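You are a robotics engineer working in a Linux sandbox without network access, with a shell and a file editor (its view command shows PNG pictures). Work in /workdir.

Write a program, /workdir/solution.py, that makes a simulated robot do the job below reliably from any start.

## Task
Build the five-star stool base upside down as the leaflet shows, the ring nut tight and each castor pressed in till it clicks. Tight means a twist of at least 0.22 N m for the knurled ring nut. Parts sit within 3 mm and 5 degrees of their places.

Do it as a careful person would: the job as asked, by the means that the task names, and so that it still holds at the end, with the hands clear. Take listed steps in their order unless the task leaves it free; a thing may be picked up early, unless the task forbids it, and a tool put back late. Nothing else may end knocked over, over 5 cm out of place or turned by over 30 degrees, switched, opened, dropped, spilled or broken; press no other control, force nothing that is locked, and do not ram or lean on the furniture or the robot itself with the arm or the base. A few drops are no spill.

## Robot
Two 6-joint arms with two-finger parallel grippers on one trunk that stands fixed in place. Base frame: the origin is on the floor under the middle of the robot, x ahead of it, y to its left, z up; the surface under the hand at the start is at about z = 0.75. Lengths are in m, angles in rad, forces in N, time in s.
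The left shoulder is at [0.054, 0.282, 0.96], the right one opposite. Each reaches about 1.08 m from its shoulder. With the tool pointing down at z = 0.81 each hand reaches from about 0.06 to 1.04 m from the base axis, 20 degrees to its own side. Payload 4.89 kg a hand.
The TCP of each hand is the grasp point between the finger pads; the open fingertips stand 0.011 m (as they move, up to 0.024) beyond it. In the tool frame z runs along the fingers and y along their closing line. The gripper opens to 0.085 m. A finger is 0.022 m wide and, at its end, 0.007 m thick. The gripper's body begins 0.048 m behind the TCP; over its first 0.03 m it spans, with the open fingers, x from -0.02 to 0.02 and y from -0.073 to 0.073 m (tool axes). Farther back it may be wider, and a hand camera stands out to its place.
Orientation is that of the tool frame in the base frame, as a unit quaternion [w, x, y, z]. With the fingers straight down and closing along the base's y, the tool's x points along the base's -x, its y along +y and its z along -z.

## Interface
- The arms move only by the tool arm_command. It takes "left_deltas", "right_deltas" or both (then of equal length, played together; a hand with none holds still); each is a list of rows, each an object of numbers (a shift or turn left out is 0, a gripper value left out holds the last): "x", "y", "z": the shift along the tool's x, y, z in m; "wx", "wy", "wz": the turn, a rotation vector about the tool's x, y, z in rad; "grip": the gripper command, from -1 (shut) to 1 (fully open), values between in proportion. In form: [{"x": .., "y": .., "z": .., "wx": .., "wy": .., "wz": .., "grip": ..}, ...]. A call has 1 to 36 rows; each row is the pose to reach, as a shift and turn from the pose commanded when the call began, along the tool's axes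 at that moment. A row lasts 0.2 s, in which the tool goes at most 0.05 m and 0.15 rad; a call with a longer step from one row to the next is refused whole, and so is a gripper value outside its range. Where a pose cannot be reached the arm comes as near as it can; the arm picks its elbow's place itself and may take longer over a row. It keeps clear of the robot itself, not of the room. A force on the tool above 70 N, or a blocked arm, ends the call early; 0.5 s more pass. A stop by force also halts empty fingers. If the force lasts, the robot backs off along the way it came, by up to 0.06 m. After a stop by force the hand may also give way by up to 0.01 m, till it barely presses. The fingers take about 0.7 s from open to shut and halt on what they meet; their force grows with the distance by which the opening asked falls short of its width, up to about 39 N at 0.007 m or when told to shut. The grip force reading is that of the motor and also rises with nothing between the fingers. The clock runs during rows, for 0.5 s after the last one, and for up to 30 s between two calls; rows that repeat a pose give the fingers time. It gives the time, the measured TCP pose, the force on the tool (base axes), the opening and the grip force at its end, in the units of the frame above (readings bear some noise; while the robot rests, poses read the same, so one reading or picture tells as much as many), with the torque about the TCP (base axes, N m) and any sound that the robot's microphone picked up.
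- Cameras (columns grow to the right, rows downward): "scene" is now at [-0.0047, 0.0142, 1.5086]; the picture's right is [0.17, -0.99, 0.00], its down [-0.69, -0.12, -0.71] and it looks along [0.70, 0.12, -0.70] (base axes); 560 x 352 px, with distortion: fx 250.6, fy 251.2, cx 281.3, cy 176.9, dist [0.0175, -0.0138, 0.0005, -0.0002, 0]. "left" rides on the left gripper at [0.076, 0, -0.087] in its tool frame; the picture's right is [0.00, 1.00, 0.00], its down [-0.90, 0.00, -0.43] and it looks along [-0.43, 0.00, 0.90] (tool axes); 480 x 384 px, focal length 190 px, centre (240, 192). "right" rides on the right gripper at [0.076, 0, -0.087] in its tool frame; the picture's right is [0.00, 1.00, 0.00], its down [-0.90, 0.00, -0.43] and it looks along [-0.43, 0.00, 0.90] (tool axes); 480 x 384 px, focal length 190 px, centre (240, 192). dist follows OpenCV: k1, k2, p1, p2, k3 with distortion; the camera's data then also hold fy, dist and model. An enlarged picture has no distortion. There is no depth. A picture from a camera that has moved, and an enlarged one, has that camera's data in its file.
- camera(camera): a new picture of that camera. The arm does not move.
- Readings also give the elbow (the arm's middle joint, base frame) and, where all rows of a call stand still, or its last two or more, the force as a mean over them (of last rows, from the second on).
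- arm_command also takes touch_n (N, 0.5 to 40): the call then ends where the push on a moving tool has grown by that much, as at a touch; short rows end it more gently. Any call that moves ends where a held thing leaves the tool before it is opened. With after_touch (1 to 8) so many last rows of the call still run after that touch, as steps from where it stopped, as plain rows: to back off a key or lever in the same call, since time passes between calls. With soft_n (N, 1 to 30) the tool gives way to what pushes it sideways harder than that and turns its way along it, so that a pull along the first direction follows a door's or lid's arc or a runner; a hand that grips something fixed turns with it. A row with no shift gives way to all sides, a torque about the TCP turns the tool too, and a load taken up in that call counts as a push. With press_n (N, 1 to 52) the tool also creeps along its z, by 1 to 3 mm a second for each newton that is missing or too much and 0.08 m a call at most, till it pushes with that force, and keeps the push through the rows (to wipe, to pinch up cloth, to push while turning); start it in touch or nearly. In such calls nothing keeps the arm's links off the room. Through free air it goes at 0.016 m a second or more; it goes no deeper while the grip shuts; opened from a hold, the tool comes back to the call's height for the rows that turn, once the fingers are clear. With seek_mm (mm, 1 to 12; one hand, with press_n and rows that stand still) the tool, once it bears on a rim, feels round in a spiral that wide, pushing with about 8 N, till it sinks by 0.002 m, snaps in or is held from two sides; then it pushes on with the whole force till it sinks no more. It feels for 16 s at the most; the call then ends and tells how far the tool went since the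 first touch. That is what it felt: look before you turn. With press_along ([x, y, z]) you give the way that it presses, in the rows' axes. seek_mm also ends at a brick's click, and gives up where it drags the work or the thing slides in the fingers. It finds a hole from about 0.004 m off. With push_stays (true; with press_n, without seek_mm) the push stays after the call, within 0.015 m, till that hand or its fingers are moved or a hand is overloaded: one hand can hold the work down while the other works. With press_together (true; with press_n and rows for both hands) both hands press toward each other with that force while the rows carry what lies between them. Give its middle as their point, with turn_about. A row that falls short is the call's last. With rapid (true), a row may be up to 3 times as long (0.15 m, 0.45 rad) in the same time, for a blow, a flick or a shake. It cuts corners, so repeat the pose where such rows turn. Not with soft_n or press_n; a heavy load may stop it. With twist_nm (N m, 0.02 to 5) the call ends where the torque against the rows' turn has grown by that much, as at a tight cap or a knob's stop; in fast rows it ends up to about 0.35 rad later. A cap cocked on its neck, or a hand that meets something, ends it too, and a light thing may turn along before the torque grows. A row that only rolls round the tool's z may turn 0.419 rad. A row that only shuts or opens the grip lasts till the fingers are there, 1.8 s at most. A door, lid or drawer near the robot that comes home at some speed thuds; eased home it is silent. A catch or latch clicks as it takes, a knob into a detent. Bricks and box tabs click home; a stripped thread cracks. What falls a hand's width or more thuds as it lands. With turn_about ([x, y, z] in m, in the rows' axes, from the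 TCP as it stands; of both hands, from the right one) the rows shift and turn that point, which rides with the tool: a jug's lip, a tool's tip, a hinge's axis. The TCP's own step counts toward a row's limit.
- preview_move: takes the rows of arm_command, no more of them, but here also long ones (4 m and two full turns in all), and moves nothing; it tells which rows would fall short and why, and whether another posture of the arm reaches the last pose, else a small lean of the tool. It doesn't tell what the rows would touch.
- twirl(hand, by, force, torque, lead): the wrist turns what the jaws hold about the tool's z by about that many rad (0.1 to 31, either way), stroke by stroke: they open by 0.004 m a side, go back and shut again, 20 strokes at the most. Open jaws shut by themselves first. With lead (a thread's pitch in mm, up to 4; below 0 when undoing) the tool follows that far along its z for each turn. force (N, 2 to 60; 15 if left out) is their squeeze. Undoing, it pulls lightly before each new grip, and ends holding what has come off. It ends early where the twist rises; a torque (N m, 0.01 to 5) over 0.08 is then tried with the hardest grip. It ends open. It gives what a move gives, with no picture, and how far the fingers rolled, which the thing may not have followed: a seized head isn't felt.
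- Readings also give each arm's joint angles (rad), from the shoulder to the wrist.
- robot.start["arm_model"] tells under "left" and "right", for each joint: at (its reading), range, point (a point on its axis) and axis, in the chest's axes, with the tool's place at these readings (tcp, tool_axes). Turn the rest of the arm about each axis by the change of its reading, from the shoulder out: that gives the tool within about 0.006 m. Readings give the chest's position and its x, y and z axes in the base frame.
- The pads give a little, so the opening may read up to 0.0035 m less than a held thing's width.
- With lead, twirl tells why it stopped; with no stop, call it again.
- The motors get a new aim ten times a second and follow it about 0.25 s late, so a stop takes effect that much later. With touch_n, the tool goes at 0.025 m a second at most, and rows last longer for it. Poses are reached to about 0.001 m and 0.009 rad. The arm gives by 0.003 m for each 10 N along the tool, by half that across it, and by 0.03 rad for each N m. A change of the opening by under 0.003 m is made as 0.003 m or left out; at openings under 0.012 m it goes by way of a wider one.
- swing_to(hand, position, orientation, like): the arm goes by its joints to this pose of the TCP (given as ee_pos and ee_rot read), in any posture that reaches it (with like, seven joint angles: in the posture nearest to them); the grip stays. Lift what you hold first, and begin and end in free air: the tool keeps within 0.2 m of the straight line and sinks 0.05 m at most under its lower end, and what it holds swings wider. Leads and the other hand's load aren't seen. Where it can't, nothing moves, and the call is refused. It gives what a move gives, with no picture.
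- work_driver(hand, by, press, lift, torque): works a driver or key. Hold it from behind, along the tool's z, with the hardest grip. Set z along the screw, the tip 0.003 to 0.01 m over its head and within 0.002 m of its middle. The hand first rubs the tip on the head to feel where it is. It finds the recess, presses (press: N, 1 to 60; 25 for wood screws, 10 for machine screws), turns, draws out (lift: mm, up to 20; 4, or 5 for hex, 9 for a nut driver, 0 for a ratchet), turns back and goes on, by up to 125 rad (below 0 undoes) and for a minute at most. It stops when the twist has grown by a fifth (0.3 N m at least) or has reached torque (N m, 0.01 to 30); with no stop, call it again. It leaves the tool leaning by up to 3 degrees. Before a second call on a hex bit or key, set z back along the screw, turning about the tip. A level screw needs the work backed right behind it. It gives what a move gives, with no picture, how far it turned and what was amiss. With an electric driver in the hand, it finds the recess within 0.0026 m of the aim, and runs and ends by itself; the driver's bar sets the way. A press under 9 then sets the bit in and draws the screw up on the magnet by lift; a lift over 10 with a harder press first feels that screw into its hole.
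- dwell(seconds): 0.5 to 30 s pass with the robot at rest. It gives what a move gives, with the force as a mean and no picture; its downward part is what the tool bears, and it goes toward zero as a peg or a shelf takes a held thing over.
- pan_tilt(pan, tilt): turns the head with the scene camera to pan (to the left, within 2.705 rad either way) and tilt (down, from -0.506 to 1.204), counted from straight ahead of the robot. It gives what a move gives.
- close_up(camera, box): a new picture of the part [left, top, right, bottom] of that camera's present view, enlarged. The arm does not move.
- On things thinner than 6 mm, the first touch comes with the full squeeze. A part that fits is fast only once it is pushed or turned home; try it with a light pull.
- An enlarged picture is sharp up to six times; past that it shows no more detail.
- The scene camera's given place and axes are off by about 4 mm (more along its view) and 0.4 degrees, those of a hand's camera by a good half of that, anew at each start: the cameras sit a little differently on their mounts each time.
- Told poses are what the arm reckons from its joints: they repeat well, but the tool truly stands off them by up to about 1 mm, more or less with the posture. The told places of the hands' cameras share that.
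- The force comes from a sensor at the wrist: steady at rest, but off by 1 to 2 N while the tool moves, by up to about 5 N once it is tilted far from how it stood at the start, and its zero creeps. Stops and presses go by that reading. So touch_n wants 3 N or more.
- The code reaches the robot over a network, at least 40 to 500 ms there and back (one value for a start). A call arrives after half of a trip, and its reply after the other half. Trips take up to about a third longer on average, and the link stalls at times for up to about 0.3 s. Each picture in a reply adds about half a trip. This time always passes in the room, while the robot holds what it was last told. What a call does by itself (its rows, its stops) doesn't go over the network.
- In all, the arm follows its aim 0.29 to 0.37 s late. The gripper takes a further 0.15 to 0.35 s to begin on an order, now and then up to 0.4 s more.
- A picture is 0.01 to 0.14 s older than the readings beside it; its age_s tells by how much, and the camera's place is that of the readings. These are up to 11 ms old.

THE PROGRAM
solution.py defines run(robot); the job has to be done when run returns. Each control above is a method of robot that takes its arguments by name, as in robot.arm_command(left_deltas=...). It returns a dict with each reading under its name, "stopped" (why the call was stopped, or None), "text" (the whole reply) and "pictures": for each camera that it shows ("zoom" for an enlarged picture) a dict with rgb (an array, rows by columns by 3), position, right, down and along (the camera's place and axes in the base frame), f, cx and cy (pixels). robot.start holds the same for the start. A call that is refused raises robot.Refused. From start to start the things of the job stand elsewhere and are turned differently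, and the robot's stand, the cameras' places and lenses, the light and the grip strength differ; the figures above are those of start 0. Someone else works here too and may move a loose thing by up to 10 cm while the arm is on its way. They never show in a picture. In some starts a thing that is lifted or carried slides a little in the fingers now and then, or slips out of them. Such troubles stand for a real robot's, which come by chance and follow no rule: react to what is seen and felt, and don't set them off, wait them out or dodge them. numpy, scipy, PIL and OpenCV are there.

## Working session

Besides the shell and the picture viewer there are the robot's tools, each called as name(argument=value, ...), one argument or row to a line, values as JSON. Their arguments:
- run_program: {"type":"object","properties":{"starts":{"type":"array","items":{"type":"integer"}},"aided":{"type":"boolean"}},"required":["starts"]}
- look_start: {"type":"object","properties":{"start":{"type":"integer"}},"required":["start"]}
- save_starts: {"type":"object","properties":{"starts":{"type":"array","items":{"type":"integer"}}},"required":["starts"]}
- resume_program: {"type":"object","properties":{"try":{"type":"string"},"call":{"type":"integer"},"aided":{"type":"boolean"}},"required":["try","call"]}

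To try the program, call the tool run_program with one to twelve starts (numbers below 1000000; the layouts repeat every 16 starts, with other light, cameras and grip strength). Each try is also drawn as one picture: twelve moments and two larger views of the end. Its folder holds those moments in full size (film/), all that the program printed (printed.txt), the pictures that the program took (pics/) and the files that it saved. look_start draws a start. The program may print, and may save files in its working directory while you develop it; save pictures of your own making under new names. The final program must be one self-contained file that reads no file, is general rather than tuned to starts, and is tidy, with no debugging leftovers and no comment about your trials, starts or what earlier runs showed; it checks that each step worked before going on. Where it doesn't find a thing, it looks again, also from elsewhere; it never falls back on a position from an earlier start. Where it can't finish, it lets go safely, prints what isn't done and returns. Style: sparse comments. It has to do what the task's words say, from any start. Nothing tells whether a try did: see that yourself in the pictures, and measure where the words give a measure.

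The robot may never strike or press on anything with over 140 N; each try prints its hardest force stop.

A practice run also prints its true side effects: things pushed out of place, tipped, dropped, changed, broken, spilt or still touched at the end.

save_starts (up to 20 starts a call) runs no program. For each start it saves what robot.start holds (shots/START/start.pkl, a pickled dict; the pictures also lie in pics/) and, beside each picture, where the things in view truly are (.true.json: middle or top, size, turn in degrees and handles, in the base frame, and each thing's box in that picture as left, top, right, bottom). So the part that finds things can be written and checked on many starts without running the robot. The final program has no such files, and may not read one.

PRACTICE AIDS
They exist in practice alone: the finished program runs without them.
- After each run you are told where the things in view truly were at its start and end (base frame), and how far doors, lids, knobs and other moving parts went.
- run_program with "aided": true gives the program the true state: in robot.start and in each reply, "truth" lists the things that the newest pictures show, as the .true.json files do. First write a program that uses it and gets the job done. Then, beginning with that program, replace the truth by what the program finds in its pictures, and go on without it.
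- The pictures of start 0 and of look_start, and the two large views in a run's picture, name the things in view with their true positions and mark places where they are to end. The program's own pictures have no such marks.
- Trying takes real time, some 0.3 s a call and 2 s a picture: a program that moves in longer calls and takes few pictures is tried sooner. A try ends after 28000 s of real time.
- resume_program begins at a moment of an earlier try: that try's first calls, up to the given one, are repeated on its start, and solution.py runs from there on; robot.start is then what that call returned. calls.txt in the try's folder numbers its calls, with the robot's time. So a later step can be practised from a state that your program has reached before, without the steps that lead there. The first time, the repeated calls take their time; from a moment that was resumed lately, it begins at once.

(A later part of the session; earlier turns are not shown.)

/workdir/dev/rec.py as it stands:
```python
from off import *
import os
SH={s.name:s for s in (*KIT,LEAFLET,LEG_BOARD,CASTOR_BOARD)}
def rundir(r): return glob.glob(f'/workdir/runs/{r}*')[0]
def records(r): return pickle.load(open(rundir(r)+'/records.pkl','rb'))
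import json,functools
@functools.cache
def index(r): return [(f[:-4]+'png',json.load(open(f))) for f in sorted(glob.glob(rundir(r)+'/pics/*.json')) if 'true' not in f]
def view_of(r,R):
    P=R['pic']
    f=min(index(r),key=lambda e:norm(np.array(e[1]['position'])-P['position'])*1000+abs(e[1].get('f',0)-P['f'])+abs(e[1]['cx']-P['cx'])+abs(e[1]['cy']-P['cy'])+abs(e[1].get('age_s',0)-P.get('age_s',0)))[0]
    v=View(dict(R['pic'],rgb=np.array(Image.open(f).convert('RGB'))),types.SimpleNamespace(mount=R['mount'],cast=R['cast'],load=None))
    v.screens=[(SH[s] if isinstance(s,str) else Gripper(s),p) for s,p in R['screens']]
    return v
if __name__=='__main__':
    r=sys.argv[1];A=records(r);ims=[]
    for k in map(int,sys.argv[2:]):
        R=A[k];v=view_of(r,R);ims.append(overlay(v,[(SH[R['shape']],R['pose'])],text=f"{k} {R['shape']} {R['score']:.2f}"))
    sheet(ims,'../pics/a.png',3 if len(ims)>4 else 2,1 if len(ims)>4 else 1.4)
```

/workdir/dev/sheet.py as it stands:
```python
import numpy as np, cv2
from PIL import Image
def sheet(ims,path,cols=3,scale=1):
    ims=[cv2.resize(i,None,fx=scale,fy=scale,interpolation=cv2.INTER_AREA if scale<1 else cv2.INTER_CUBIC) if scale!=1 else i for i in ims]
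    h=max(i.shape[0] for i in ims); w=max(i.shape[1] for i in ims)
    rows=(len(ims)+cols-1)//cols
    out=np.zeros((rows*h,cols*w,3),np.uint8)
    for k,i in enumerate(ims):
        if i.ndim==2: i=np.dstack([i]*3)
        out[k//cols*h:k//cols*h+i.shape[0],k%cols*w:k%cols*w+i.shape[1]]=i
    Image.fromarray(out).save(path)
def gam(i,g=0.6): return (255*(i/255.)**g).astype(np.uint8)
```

View /workdir/start0/pics/000_scene.png

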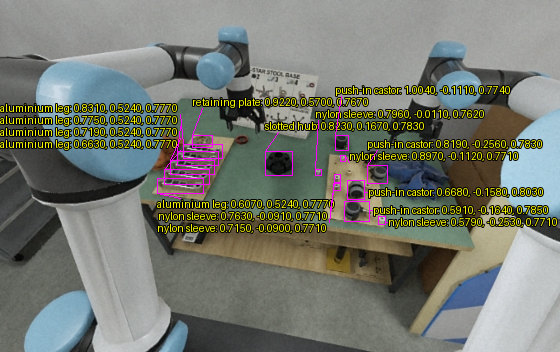

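```bash
cd /workdir && grep -l "leant" runs/*/log.txt runs/*/printed.txt 2>/dev/null; grep -h -B6 "leant" runs/019_start2[04]/log.txt | cut -c1-250; cat dev/off.py dev/sol.py dev/s2.py
```

```text
runs/019_start20/log.txt
runs/019_start24/log.txt
[377 t718 c115]   press 12 [ 0.25 -3.64  4.82] [-1.5  0.5 11.4]
[378 t720 c115]   press 20 [ 0.35 -3.64  4.92] [-3.4  0.9 21. ]
[379 t722 c115]   press 26 [ 0.57 -3.58  4.82] [-4.6  0.8 25.8]
[380 t724 c115]    EXTRA arm_command {'heard': 'snap'}
[380 t724 c115]   press 32 [ 0.05 -3.34  3.82] [-7.   1.2 31.4]
[384 t740 c115]    STOP arm_command stopped in row 21 (right hand): the arm was blocked; the commanded pose is now the measured one
[384 t740 c115]    EXTRA arm_command {'the right forearm leant on something, up to 17 N': '', 'stops so far': 1}
[384 t740 c115] SETBACK the way was not clear, or the part slipped
[385 t742 c115]    EXTRA arm_command {'the right forearm leant on something, up to 5 N': '', 'stops so far': 1}
--
[401 t760 c116]   see#124 leg 0.85 moved [0.76 0.55 0.  ] [-0.   -0.    1.47] at [722.48 210.66 749.53] tilt 0.0
[401 t760 c116]   see#125 leg 0.59 moved [-2.29 -1.91  0.02] [ 0.   -0.   -3.83] at [724.42 210.66 748.79] tilt 0.0
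[401 t760 c116]   see#126 leg 0.79 moved [ 2.92 -2.71  0.01] [ 0.   -0.    0.99] at [723.84 212.35 748.67] tilt 0.0
[401 t760 c116]   see#127 leg 0.69 moved [ 0.73 -1.03  0.01] [-0.   -0.    0.27] at [721.91 209.59 748.93] tilt 0.0
[402 t766 c117]    EXTRA arm_command {'stops so far': 1}
[403 t772 c117]    STOP arm_command stopped in row 22 (right hand): the arm was blocked; the commanded pose is now the measured one
[403 t772 c117]    EXTRA arm_command {'the right forearm leant on something, up to 46 N': '', 'stops so far': 2}
--
[420 t792 c118]   see#129 leg 0.85 moved [-0.15 -0.08  0.  ] [-0.   -0.   -0.04] at [722.69 210.74 749.53] tilt 0.0
[420 t792 c118]   see#130 leg 0.55 moved [-2.28 -1.74  0.02] [ 0.   -0.   -3.75] at [724.92 210.99 748.79] tilt 0.0
[420 t792 c118]   see#131 leg 0.79 moved [ 0.17 -0.1   0.01] [ 0.   -0.   -0.13] at [724.18 212.28 748.68] tilt 0.0
[420 t792 c118]   see#132 leg 0.65 moved [-0.01 -0.11  0.01] [-0.   0.  -0.3] at [722.82 209.88 748.94] tilt 0.0
[421 t798 c119]    EXTRA arm_command {'stops so far': 2}
[422 t804 c119]    STOP arm_command stopped in row 22 (right hand): the arm was blocked; the commanded pose is now the measured one
[422 t804 c119]    EXTRA arm_command {'the right forearm leant on something, up to 33 N': '', 'stops so far': 3}
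[422 t804 c119] SETBACK the way was not clear, or the part slipped
[423 t805 c119]    EXTRA arm_command {'the right forearm leant on something, up to 8 N': '', 'stops so far': 3}
--
[439 t823 c120]   see#134 leg 0.85 moved [0.05 0.13 0.  ] [-0.   -0.    0.01] at [722.73 210.73 749.54] tilt 0.0
[439 t823 c120]   see#135 leg 0.56 moved [-0.16 -2.62  0.  ] [-0.   -0.   -2.48] at [729.51 209.08 748.77] tilt 0.0
[439 t823 c120]   see#136 leg 0.79 moved [-0.31  0.23  0.01] [0.   0.   0.11] at [724.02 212.54 748.69] tilt 0.0
[439 t823 c120]   see#137 leg 0.66 moved [-0.08  0.11  0.  ] [-0.    0.    0.27] at [722.23 209.69 748.94] tilt 0.0
[440 t829 c120]    EXTRA arm_command {'stops so far': 3}
[441 t834 c120]    STOP arm_command stopped in row 23 (right hand): the arm was blocked; the commanded pose is now the measured one
[441 t834 c120]    EXTRA arm_command {'the right forearm leant on something, up to 58 N': '', 'stops so far': 4}
--
[475 t916 c112]   swivelled [-1.08  0.98  4.99] [-0.5 -0.2 -0.2] [ 0.06 -0.03 -0.04]
[476 t918 c112]   press 12 [-0.78  0.88  4.89] [-3.3  0.6 12. ]
[477 t920 c112]   press 20 [-0.75  0.95  4.79] [-4.2 -0.9 19. ]
[478 t922 c112]    EXTRA arm_command {'heard': 'snap'}
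[478 t922 c112]   press 26 [-1.32  0.9   3.99] [-7.2  1.  24.7]
[482 t939 c112]    STOP arm_command stopped in row 17 (right hand): the arm was blocked; the commanded pose is now the measured one
[482 t939 c112]    EXTRA arm_command {'the right forearm leant on something, up to 34 N': '', 'stops so far': 1}
--
[499 t960 c114]   see#163 leg 0.84 moved [ 0.46 -0.62  0.01] [-0.    0.    0.54] at [728.75 284.71 748.6 ] tilt 0.0
[499 t960 c114]   see#164 leg 0.77 moved [ 0.35 -0.23  0.01] [-0.   -0.   -1.03] at [730.68 282.65 748.92] tilt 0.0
[499 t960 c114]   see#165 leg 0.87 moved [-0.    0.21  0.02] [ 0.    0.   -0.02] at [730.42 284.67 748.81] tilt 0.0
[499 t960 c114]   see#166 leg 0.78 moved [0.19 0.27 0.01] [ 0.   -0.   -0.43] at [731.06 283.96 748.89] tilt 0.0
[500 t967 c114]    EXTRA arm_command {'stops so far': 1}
[501 t972 c114]    STOP arm_command stopped in row 18 (right hand): the arm was blocked; the commanded pose is now the measured one
[501 t972 c114]    EXTRA arm_command {'the right forearm leant on something, up to 35 N': '', 'stops so far': 2}
[501 t972 c114] SETBACK the way was not clear, or the part slipped
[502 t973 c114]    EXTRA arm_command {'the right forearm leant on something, up to 8 N': '', 'stops so far': 2}
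--
[518 t993 c115]   see#168 leg 0.86 moved [0.09 0.02 0.01] [-0.    0.   -0.16] at [729.12 284.34 748.62] tilt 0.0
[518 t993 c115]   see#169 leg 0.76 moved [-0.01  0.18  0.01] [ 0.   -0.    0.18] at [730.73 282.35 748.93] tilt 0.0
[518 t993 c115]   see#170 leg 0.87 moved [0.04 0.1  0.01] [ 0.    0.   -0.07] at [730.46 284.56 748.82] tilt 0.0
[518 t993 c115]   see#171 leg 0.74 moved [ 0.14 -0.07  0.02] [ 0.   -0.   -0.08] at [731.13 283.84 748.91] tilt 0.0
[519 t999 c116]    EXTRA arm_command {'stops so far': 2}
[520 t1004 c116]    STOP arm_command stopped in row 18 (right hand): the arm was blocked; the commanded pose is now the measured one
[520 t1004 c116]    EXTRA arm_command {'the right forearm leant on something, up to 33 N': '', 'stops so far': 3}
--
[537 t1026 c117]   see#173 leg 0.85 moved [-0.02 -0.26  0.02] [-0.    0.    0.22] at [728.82 284.78 748.63] tilt 0.0
[537 t1026 c117]   see#174 leg 0.84 moved [-0.11  0.03  0.02] [-0.   -0.   -0.22] at [730.62 283.14 748.95] tilt 0.0
[537 t1026 c117]   see#175 leg 0.87 moved [-0.22 -0.05  0.03] [0.   0.   0.05] at [730.26 284.89 748.85] tilt 0.0
[537 t1026 c117]   see#176 leg 0.77 moved [-0.14 -0.18  0.03] [ 0.   -0.    0.08] at [731.1  283.92 748.93] tilt 0.0
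[538 t1032 c117]    EXTRA arm_command {'stops so far': 3}
[539 t1036 c117]    STOP arm_command stopped in row 18 (right hand): the arm was blocked; the commanded pose is now the measured one
[539 t1036 c117]    EXTRA arm_command {'the right forearm leant on something, up to 23 N': '', 'stops so far': 4}
import glob,pickle,time,sys,types
src=''.join(open(f).read() for f in sorted(glob.glob('/workdir/src/[0-8]*.py')))
open("/workdir/dev/sol.py","w").write(src+"\nlog=print\ndef note(*a):pass\ndef checkpoint(*a):pass\n")
from sol import *
from sheet import *
np.set_printoptions(precision=2,suppress=True,linewidth=200)
def load(run):
    S=pickle.load(open(glob.glob(f'/workdir/runs/{run}/shots.pkl')[0],'rb'))
    H={h:types.SimpleNamespace(mount=np.eye(4),name=h) for h in('left','right')}
    V=[View(s,H[s['hand']]) for s in S]
    for v,s in zip(V,S):v.name=s['name']
    return V
def overlay(v,items,g=.8,text=''):
    im=gam(v.rgb.astype(np.uint8),g).copy()
    for shape,pose in items:
        e=v.visible(shape,pose)
        if not len(e):continue
        p,u,n=v.trace(pose,e);f=v.edges_near(u,n,max(1.3,.55*v.scale(p[0])))[1]
        for a,b in zip(u,f): cv2.circle(im,tuple((a*16).astype(int)),11,(0,255,0) if b else (255,0,255),-1,cv2.LINE_AA,4)
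    cv2.putText(im,text,(4,16),0,.5,(255,255,0),1)
    return im
def classes(v):
    im=np.zeros(v.rgb.shape,np.uint8)
    for k,c in dict(green=(0,120,0),wood=(200,160,80),red=(255,0,0),orange=(255,128,0),blue=(0,0,255),dark=(0,0,0),light=(255,255,255)).items(): im[v.colours[k]]=c
    im[v.colours['dark']&v.colours['light']]=128
    return im
"""Builds the five-star stool base: hub, legs, plate, ring nut, sleeves, castors.

Parts are found and measured by fitting edge models to the hand cameras' pictures.
Lengths are in mm, angles in rad, and poses are 4 x 4 matrices in the base frame.
"""
from collections import namedtuple
from functools import cached_property, reduce
from itertools import cycle, product

import cv2
import numpy as np
from numpy.linalg import inv, norm
from scipy.spatial.transform import Rotation

X, Y, Z = np.eye(3)
DEG = np.pi / 180
TABLE = 750.0
BOARD = 9.0


# ---------------------------------------------------------------- geometry

def shift(*offset):
    pose = np.eye(4)
    pose[:3, 3] = np.hstack(offset)
    return pose


def turn(vector):
    pose = np.eye(4)
    pose[:3, :3] = cv2.Rodrigues(np.array(vector, float))[0]
    return pose


def frame(x, y, z, origin):
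    pose = np.eye(4)
    pose[:3] = np.column_stack([x, y, z, origin])
    return pose


def apply(pose, points):
    """Points carried by one pose or by each of a stack of poses."""
    moved = np.asarray(points) @ np.swapaxes(pose[..., :3, :3], -1, -2)
    return moved + (pose[..., None, :3, 3] if np.ndim(points) > 1 else pose[..., :3, 3])


def about(point, vector):
    return shift(point) @ turn(vector) @ shift(-np.asarray(point))


def rotvec(pose):
    return Rotation.from_matrix(pose[:3, :3]).as_rotvec()


def unit(v):
    return v / (norm(v, axis=-1, keepdims=True) + 1e-12)


def bend(a, b):
    """The shortest turn from one direction to another."""
    return unit(np.cross(a, b)) * np.arccos(np.clip(a @ b, -1, 1))


def attitude_of(pose):
    return shift(-pose[:3, 3]) @ pose


def level(angle):
    return np.array([np.cos(angle), np.sin(angle), 0])


def tilt_of(pose):
    return np.arccos(np.clip(pose[..., 2, 2], -1, 1))


def spins(step, span=360):
    return [turn(Z * a * DEG) for a in np.arange(0, span, step)]


def leans(*angles):
    return [np.eye(4)] + [turn(level(a * DEG) * b * DEG) for b in angles for a in range(0, 360, 45)]


def around(point, radius):
    return point + radius * unit(np.array(list(product((-1.0, 0, 1), repeat=3))))


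def disc(radius, step):
    side = np.arange(-(radius // step), radius // step + 1) * step
    x, y = np.meshgrid(side, side)
    return np.dstack([x, y, 0.0 * x])[np.hypot(x, y) <= radius]


# ---------------------------------------------------------------- part models

def slab(v, low, high):
    return np.abs(v - (low + high) / 2) - (high - low) / 2


def common(*distances):
    return reduce(np.maximum, distances)


def joined(*distances):
    return reduce(np.minimum, distances)


def radial(x, y):
    return np.sqrt(x * x + y * y)


def ring(radius, z, x=0, y=0, arc=(0, 360), spacing=2.0):
    count = max(int((arc[1] - arc[0]) * DEG * radius / spacing), 20)
    a = np.linspace(*arc, count, endpoint=False) * DEG
    return np.column_stack([x + radius * np.cos(a), y + radius * np.sin(a), z + 0 * a,
                            -np.sin(a), np.cos(a), 0 * a])


def line(*corners, spacing=2.0):
    rows = []
    for p, q in zip(np.array(corners, float), np.array(corners[1:], float)):
        count = max(int(norm(q - p) / spacing), 2)
        part = (np.arange(count)[:, None] + 0.7) / (count + 0.4)
        rows.append(np.hstack([p + part * (q - p), np.tile(unit(q - p), (count, 1))]))
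    return np.vstack(rows)


def placed(pose, edges):
    edges = np.vstack(edges)
    return np.hstack([apply(pose, edges[:, :3]), edges[:, 3:] @ pose[:3, :3].T])


def mirrored(*edges):
    return [*edges, placed(np.diag([1.0, -1, 1, 1]), edges)]


class Shape:
    """A rigid part: a distance function, sharp edges (point, tangent), and the blunt edges and round
    flanks that show in profile only. Twins are turns after which it looks much the same as it lies, ups
    are the axes that may stand plumb, and its stroke is how far it goes into its seat."""
    RAY = np.cumsum(np.geomspace(0.8, 5, 48)).astype(np.float32)
    blunt = flanks = twins = ()
    round, ups = False, (Z,)
    rests = (np.eye(4),)
    yaws = (np.eye(4),)
    grain, cover, sure = 3.0, 0.25, 0.55
    stroke = 0.0

    def __init__(self):
        self.edges = np.vstack(self.edges)
        self.middle = np.array(self.middle, float)
        self.radius = norm(self.edges[:, :3] - self.middle, axis=1).max()
        _, first = np.unique(self.edges[:, :3] // 7, axis=0, return_index=True)
        self.hull = self.edges[first, :3]
        self.sketches = {}

    def hides(self, points, eye):
        points = points.astype(np.float32)
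        ray = unit(eye.astype(np.float32) - points)
        steps = self.RAY[self.RAY < 1.5 * self.radius]
        x, y, z = (points[:, k, None] + ray[:, k, None] * steps for k in range(3))
        return (self.solid(x, y, z) < -0.2).any(axis=1)

    def outline(self, eye):
        """The edges that show from a point given in the part's own frame."""
        edges = [self.edges]
        for edge in self.blunt:
            edges.append(edge[self.solid(*(edge[:, :3] + 1.5 * unit(edge[:, :3] - eye)).T) > -0.15])
        for pose, radius, low, high in self.flanks:
            x, y, _ = apply(inv(pose), eye)
            half = np.arccos(min(radius / (np.hypot(x, y) + 1e-9), 1))
            for side in (-half, half):
                foot = radius * level(np.arctan2(y, x) + side)
                edge = placed(pose, [line(foot + Z * low, foot + Z * high, spacing=1.2)])
                edges.append(edge[self.solid(*edge[:, :3].T) < 0.5])
        edges = np.vstack(edges)
        edges = edges[np.abs((unit(eye - edges[:, :3]) * edges[:, 3:]).sum(axis=1)) < 0.96]
        return edges[~self.hides(edges[:, :3], eye)]

    def sketch(self, eye):
        """A thinned outline, shared between nearby viewpoints."""
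        offset = eye - self.middle
        key = (*np.round(unit(offset) * 6).astype(int), round(2 * np.log(norm(offset))))
        if key not in self.sketches:
            edges = self.outline(eye)
            edges = edges if len(edges) > 20 else self.edges
            self.sketches[key] = edges[np.linspace(0, len(edges) - 1, 110).astype(int)]
        return self.sketches[key]

    def distance(self, pose, points):
        local = (points - pose[:3, 3]) @ pose[:3, :3]
        return self.solid(local[..., 0], local[..., 1], local[..., 2])

    def bottom(self, pose):
        return apply(pose, self.edges[:, :3])[:, 2].min()


class Hub(Shape):
    name, colours, middle, yaws = 'hub', ('dark',), (0, 0, 36), spins(6, 72)
    edges = [placed(spin, mirrored(
        line((27.24, 0, 36), (27.24, 11.4, 36), (39.1, 11.4, 36), (39.1, 6.5, 36),
             (52.36, 6.5, 36), (52.36, 30.3, 36), (48.69, 35.37, 36)),
        line((52.36, 0, 1.6), (52.36, 30.3, 1.6), (48.69, 35.37, 1.6), spacing=3),
        line((52.36, 6.5, 6), (52.36, 6.5, 35), spacing=4))) for spin in spins(72)]
    edges += [ring(18.67, 65.8)]

    @staticmethod
    def solid(x, y, z):
        r = radial(x, y)
        a = np.abs((np.arctan2(y, x) + 36 * DEG) % (72 * DEG) - 36 * DEG)
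        u, v = r * np.cos(a), r * np.sin(a)
        body = common(u - 52.36, r * np.cos(a - 36 * DEG) - 60.18, slab(z, 0, 36))
        slot = common(4 - z, 27.24 - u, joined(v - 6.5, common(u - 39.1, v - 11.4)))
        return joined(common(body, -slot), common(r - 22.4, r + z - 86, slab(z, 0, 65.8)))


class Leg(Shape):
    """Its frame is the hub's when it sits in the first slot."""
< truncated lines 316-1404 >
...    self.bench.things.remove(thing)
        self.bench.mishaps.append(thing.middle)
        self.view_from(hand, thing.middle + (-110, 0, 330))
        count = len(self.bench.all(thing.shape)) + 1
        require(self.bench.find(thing.shape, count, [hand.look(thing.middle + disc(130 + thing.shape.radius, 20))]),
                f'a {thing.shape.name} is not where it was')
        return self.bench.things[-1]

    def calibrate(self, hand, shape):
        """Finds how the camera sits on its mount, from views of one part from several sides."""
        things = require(self.bench.loose(shape), f'a {shape.name} was not found')
        thing = min(things, key=lambda it: norm(it.middle - hand.base) + 300 * self.bench.failures(it))
        views, poses = [], []
        self.use(hand)
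        self.bench.mishaps.append(thing.middle)
        for yaw, tilt in (100, 10), (0, 20), (-100, 10), (0, -15):
            tool = shift(thing.middle) @ turn(Z * yaw * DEG) @ tilted(tilt) @ shift(-15, 0, -125)
            lean = np.cross(unit(thing.middle - hand.base), Z) * 4 * DEG
            for _ in range(12):
                if hand.posture(tool[None]).slack < 15:
                    tool = about(thing.middle, lean) @ tool
            self.travel(hand, tool, OPEN)
            views.append(hand.look(around(thing.middle, thing.shape.radius + 10)))
            require(self.measure(thing, views[-1]), f'a {thing.shape.name} is not where it was')
            poses.append(thing.pose)
        match = fit_mount(shape, poses, views)
        log('mount', hand.name, hand.mount[:3, 3], rotvec(hand.mount) / DEG, match.score, match.pose[:3, 3])  # DEV
        if match.score < 0.8:
            hand.mount = np.eye(4)
            raise Setback('the views do not agree')
        hand.calibrated = True
        self.bench.mishaps.pop()

    # handling

    def approach(self, things):
        """Brings a hand over one of the things, and gives the plan that a close look bears out."""
        plan = require(self.planner.plan(things), f'no way to take a {things[0].shape.name}')
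        for attempt in range(5):
            hand, thing = plan.hand, plan.thing
            self.use(hand)
            self.travel(hand, lifted(thing.pose @ plan.grip.pose, 55), plan.opening)
            seen = self.inspect(hand, thing)
            thing = thing if seen else self.search_near(hand, thing)
            plan = require(self.planner.plan([thing]), f'no way to take a {thing.shape.name}')
            change = inv(hand.pose) @ lifted(thing.pose @ plan.grip.pose, 55)
            if seen and (plan.hand, plan.thing) == (hand, thing) and (norm(rotvec(change)) < 0.4 or attempt > 1):
                return plan
        raise Setback(f'a {things[0].shape.name} keeps moving')

    def grasp(self, hand, thing, tool, width, opening):
        if norm(rotvec(inv(hand.pose) @ tool)) > 0.4:
            self.travel(hand, lifted(tool, 50), opening)
        hand.move(lifted(tool, 48), gap=opening)
        require(hand.move(tool, touch_n=8), f'the fingers met something at a {thing.shape.name}')
        hand.grip(0)
        log('  grip', hand.gap, width, hand.force)  # DEV
        require(abs(hand.gap - width) < 4.5, f'the fingers missed a {thing.shape.name}')

    def carry(self, things):
        plan = self.approach(things)
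        hand, thing, grip = plan.hand, plan.thing, plan.grip
        log('carry', thing.shape.name, hand.name, 'cost', plan.cost, thing.middle, 'to', 'seat' if plan.seat else 'spot', plan.goal[:3, 3], 'tilts', 180 - tilt_of(thing.pose @ grip.pose) / DEG, 180 - tilt_of(plan.goal @ grip.pose) / DEG)  # DEV
        self.bench.mishaps.append(thing.middle)
        self.grasp(hand, thing, thing.pose @ grip.pose, grip.width, plan.opening)
        hand.load, hand.hold, hand.source = thing, inv(grip.pose), thing.pose
        require(hand.move(shift(Z * 24) @ hand.pose, pace=13), f'a {thing.shape.name} slipped')
        if plan.seat:
            self.insert(plan)
        else:
            self.set_down(hand, plan.goal)
            if thing.shape is HUB:
                thing.seat, thing.home = Seat(None, plan.goal), True
        self.bench.mishaps.pop()

    def set_down(self, hand, pose):
        thing = hand.load
        self.travel(hand, shift(Z * 20) @ pose @ inv(hand.hold))
        hand.move(shift(Z * -3) @ pose @ inv(hand.hold), touch_n=4)
        self.release(hand, hand.gap + 14)
        thing.pose = pose

    def line_up(self, hand, seat):
        """Sets the held part just over its seat, with both in one picture. Gives the pose that it is to reach."""
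        thing, parent = hand.load, seat.parent
        for _ in range(4):
            mouth = apply(parent.pose @ seat.place, Z * 20)
            view = hand.look(np.vstack([around(thing.middle, thing.shape.radius + 6),
                                        around(mouth, 30 if thing.shape in (SLEEVE, CASTOR) else 65)]))
            require(self.measure(thing, view), f'a {thing.shape.name} shifted in the fingers')
            hand.hold = inv(hand.pose) @ thing.pose
            require(self.measure(parent, view, STEADY if parent.shape is SLEEVE else FLAT),
                    f'the {parent.shape.name} is not where it was')
            goal = parent.pose @ seat.place
            if thing.shape is not LEG:
                goal = shift(goal[:3, 3]) @ turn(bend(thing.pose[:3, 2], Z)) @ attitude_of(thing.pose)
            over = shift(Z * (thing.shape.stroke + 4)) @ goal
            close = apart(thing.shape, thing.pose, over) < 3
            log('  off', thing.pose[:3, 3] - goal[:3, 3], rotvec(inv(goal) @ thing.pose) / DEG)  # DEV
            require(hand.align(over @ inv(hand.hold)), f'a {thing.shape.name} could not be lined up')
            if close:
                break
        return goal

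    def insert(self, plan):
        hand, thing, shape = plan.hand, plan.thing, plan.thing.shape
        self.travel(hand, shift(Z * (shape.stroke + 16)) @ plan.goal @ inv(hand.hold))
        for nudge in 0, 0, 1.8, -1.8:
            goal = self.line_up(hand, plan.seat)
            if nudge:
                hand.move(shift(unit((goal - hand.pose @ hand.camera)[:2, 3]) * nudge, 0) @ hand.pose)
            weight, entry = hand.force[2], Z * (6 if shape is NUT else 10)
            require(hand.move(shift(-entry) @ hand.pose, pace=3.5), f'a {shape.name} slipped')
            log('  enter', thing.pose[:3, 3] - goal[:3, 3], hand.force, weight)  # DEV
            if hand.force[2] - weight < 4:
                break
            hand.move(shift(entry) @ hand.pose)
        else:
            raise Setback(f'a {shape.name} would not go in')
        hand.move(shift(Z * (goal[2, 3] - thing.pose[2, 3] - 2)) @ hand.pose, touch_n=6)
        log('  down', thing.pose[:3, 3] - goal[:3, 3], hand.force)  # DEV
        thing.seat, thing.home = plan.seat, shape is CASTOR and hand.clicked
        if plan.grip is PRESS_GRIP and not thing.home and self.planner.strain(hand, trailing(thing, hand.pose[None])) < 9:
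            return self.press(hand, thing)
        self.release(hand, plan.grip.width + 10)
        if shape not in (NUT, CASTOR):
            self.confirm(hand, thing, goal)

    def confirm(self, hand, thing, goal):
        """Checks by sight that the part sits fully down in its seat."""
        thing.pose = goal
        view = hand.look(around(thing.middle, thing.shape.radius + 12))
        seated, free = self.match(thing, view, FLAT), self.match(thing, view, FREE)
        thing.home = (seated.score > max(0.55, free.score - 0.15) and apart(thing.shape, seated.pose, goal) < 5
                      and (free.score < seated.score + 0.04 or apply(free.pose, thing.shape.middle)[2] < thing.middle[2] + 2.5))
        thing.pose = seated.pose if thing.home else free.pose
        require_seated(thing, thing.home)

    def tighten(self, nut):
        """Runs the nut down stroke by stroke, slowly near the end, and then makes it tight."""
        hand, plate, grip = self.left, nut.seat.parent, GRIPS[NUT][0]
        self.use(hand)

        def start():
            tool = shift(nut.pose[:3, 3]) @ grip.pose
            return tool @ turn(Z * (hand.posture(tool[None]).roll[0] - 2.8))

        self.travel(hand, lifted(start(), 20), 72)
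        for _ in range(8):
            view = hand.look(around(plate.middle + Z * 8, 56))
            require(self.measure(plate, view, FLAT), 'the base is not where it was')
            require_seated(nut, self.measure(nut, view))
            free = (nut.pose[2, 3] - plate.pose[2, 3] - 16.5) / LEAD
            hand.align(start())
            rest = hand.torque[2]
            hand.grip(0)
            log('  nut', free, hand.gap, hand.force, hand.torque)  # DEV
            require(abs(hand.gap - grip.width) < 4.5, 'the fingers missed the nut')
            quick = np.clip(free, 0.1, 5.2)
            if not (screw(hand, quick, 0.14, twist_nm=0.25) and screw(hand, 5.3 - quick, 0.06, twist_nm=0.25)):
                nut.home = free < 7 and self.wrench(hand, rest)
                self.release(hand, 72)
                require(nut.home, 'the nut is not tight')
                self.inspect(hand, nut)
                return self.check_star()
            nut.pose = shift(Z * -5.3 * LEAD) @ nut.pose
            hand.grip(72)
            hand.move(*[hand.pose @ turn(Z * -a) for a in np.linspace(0, 5.3, 15)[1:]], swing=0.4)
        raise Setback('the nut does not run down')

    @staticmethod
    def wrench(hand, rest):
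        """Turns on in small steps till the twist stays high. Bearing down keeps the base from turning along."""
        twists = [0, 0]
        for force in 16, 24, 32:
            hand.move(*[hand.pose] * 4, press_n=force, push_stays=True)
            for _ in range(8):
                screw(hand, 0.012, 0.012, press_n=force, push_stays=True)
                log('  twist', hand.force, hand.torque, hand.posture(hand.pose[None]).roll * 100, hand.pose[:3, 3])  # DEV
                twists.append(hand.torque[2] - rest)
                if min(np.mean(twists[-3:]), np.median(twists[-3:])) > TIGHT:
                    return True
        return False

    def regrip(self, castor):
        """Takes a castor that stands loose in its sleeve from straight above, and presses it."""
        hand, sleeve = self.left, castor.seat.parent
        self.use(hand)
        castor.pose = (shift(apply(sleeve.pose, Z * 6)) @ turn(bend(castor.pose[:3, 2], Z)) @ attitude_of(castor.pose))
        grips = np.array(spins(180)) @ PRESS_GRIP.pose
        first, last = (self.planner.strain(hand, tools) for tools in (castor.pose @ grips, trailing(castor, castor.pose @ grips)))
        grip = grips[np.argmin(first + np.minimum(last, 9) + (0, 1.5))]
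        self.travel(hand, lifted(castor.pose @ grip, 55), 70)
        expected = castor.pose
        require_seated(castor, self.inspect(hand, castor, LEVEL) and norm(castor.pose[:3, 3] - expected[:3, 3]) < 6)
        self.grasp(hand, castor, castor.pose @ grip, PRESS_GRIP.width, 70)
        hand.load, hand.hold = castor, inv(grip)
        self.press(hand, castor)

    def press(self, hand, castor):
        """Swivels the held castor to trail outward, and presses it till it clicks."""
        tool = trailing(castor, hand.pose)
        roll = hand.posture(tool[None]).roll[0]
        hand.move(*hand.route(tool @ turn(Z * (roll - np.clip(roll, -2.95, 2.95))))[3::3], twist_nm=0.3)
        log('  swivelled', castor.pose[:3, 3] - castor.seat.parent.pose[:3, 3], hand.force, hand.torque)  # DEV
        lowest = hand.pose[2, 3] - 12
        for force in 12, 20, 26, 32, 38, 44, 50:
            hand.move(*[hand.pose] * 6, press_n=force)
            log('  press', force, castor.pose[:3, 3] - castor.seat.parent.pose[:3, 3], hand.force)  # DEV
            castor.home = hand.clicked
            if castor.home or hand.pose[2, 3] < lowest:
                break
        self.release(hand, 66)
        castor.pose[2, 3] = castor.seat.parent.pose[2, 3] + castor.seat.place[2, 3]
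        require(castor.home, 'a castor did not click')

    # the order of work

    def let_go(self):
        """Lays down whatever a hand holds, and draws the hands off."""
        for hand in self.hands:
            if hand.load and hand.gap > 5 and not hand.load.seat:
                self.set_down(hand, hand.source)
            elif hand.pose[2, 3] < 950:
                self.release(hand, hand.gap + 12)

    def advance(self, shape):
        """Takes the next step toward having all parts of that shape home."""
        bench, planner = self.bench, self.planner
        if self.unsure:
            self.let_go()
            self.survey()
            if not self.left.calibrated:
                self.calibrate(self.right, CASTOR)
                self.calibrate(self.left, HUB)
                return bench.things.clear()
            self.unsure = False
        for thing in bench.seated(shape):
            if not thing.home:
                return self.tighten(thing) if shape is NUT else self.regrip(thing)
        things = require(bench.loose(shape), f'a {shape.name} was not found')
        if shape is HUB:
            planner.choose_site()
        planner.due = shape
        self.carry(shape in (HUB, LEG) and planner.in_the_way() or things)

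    def lacking(self, shape):
        return KIT[shape] - sum(thing.home for thing in self.bench.seated(shape))

    def build(self):
        for shape in KIT:
            setbacks = 0
            for _ in range(40):
                if not self.lacking(shape) or setbacks > 3:
                    break
                try:
                    self.advance(shape)
                    checkpoint(self)  # DEV
                except (Setback, self.robot.Refused) as trouble:
                    print(f'Trying again: {trouble}.')
                    log('SETBACK', trouble)  # DEV
                    self.unsure, setbacks = True, setbacks + 1
            if self.lacking(shape):
                break

    def finish(self):
        for _ in range(3):
            try:
                self.let_go()
                for hand in self.hands:
                    self.park(hand)
                return
            except (Setback, self.robot.Refused) as trouble:
                print(f'Trying again: {trouble}.')


def run(robot):
    job = Job(robot)
    job.build()
    job.finish()
    undone = [f'{job.lacking(shape)} x {shape.name}' for shape in KIT if job.lacking(shape)]
    print('Not fitted: ' + ', '.join(undone) if undone else 'The base is built.')

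log=print
def note(*a):pass
def checkpoint(*a):pass
from s1 import *
from rec import SH
ims=[]
for a in sys.argv[2:]:
    s,rnd=int(a.split('/')[0]),int((a+'/0').split('/')[1])
    job,W,T=setup(s,rnd);F=[(SH[n],p) for n,p in pickle.load(open(f'/workdir/dev/found/{s}_{rnd}.pkl','rb'))]
    for k in sys.argv[1].split(','):
        v=(W+T)[int(k)];ims.append(overlay(v,F,text=a))
sheet(ims,'/workdir/pics/a.png',3 if len(ims)>4 else 2,1.1 if len(ims)>4 else 1.5)
```

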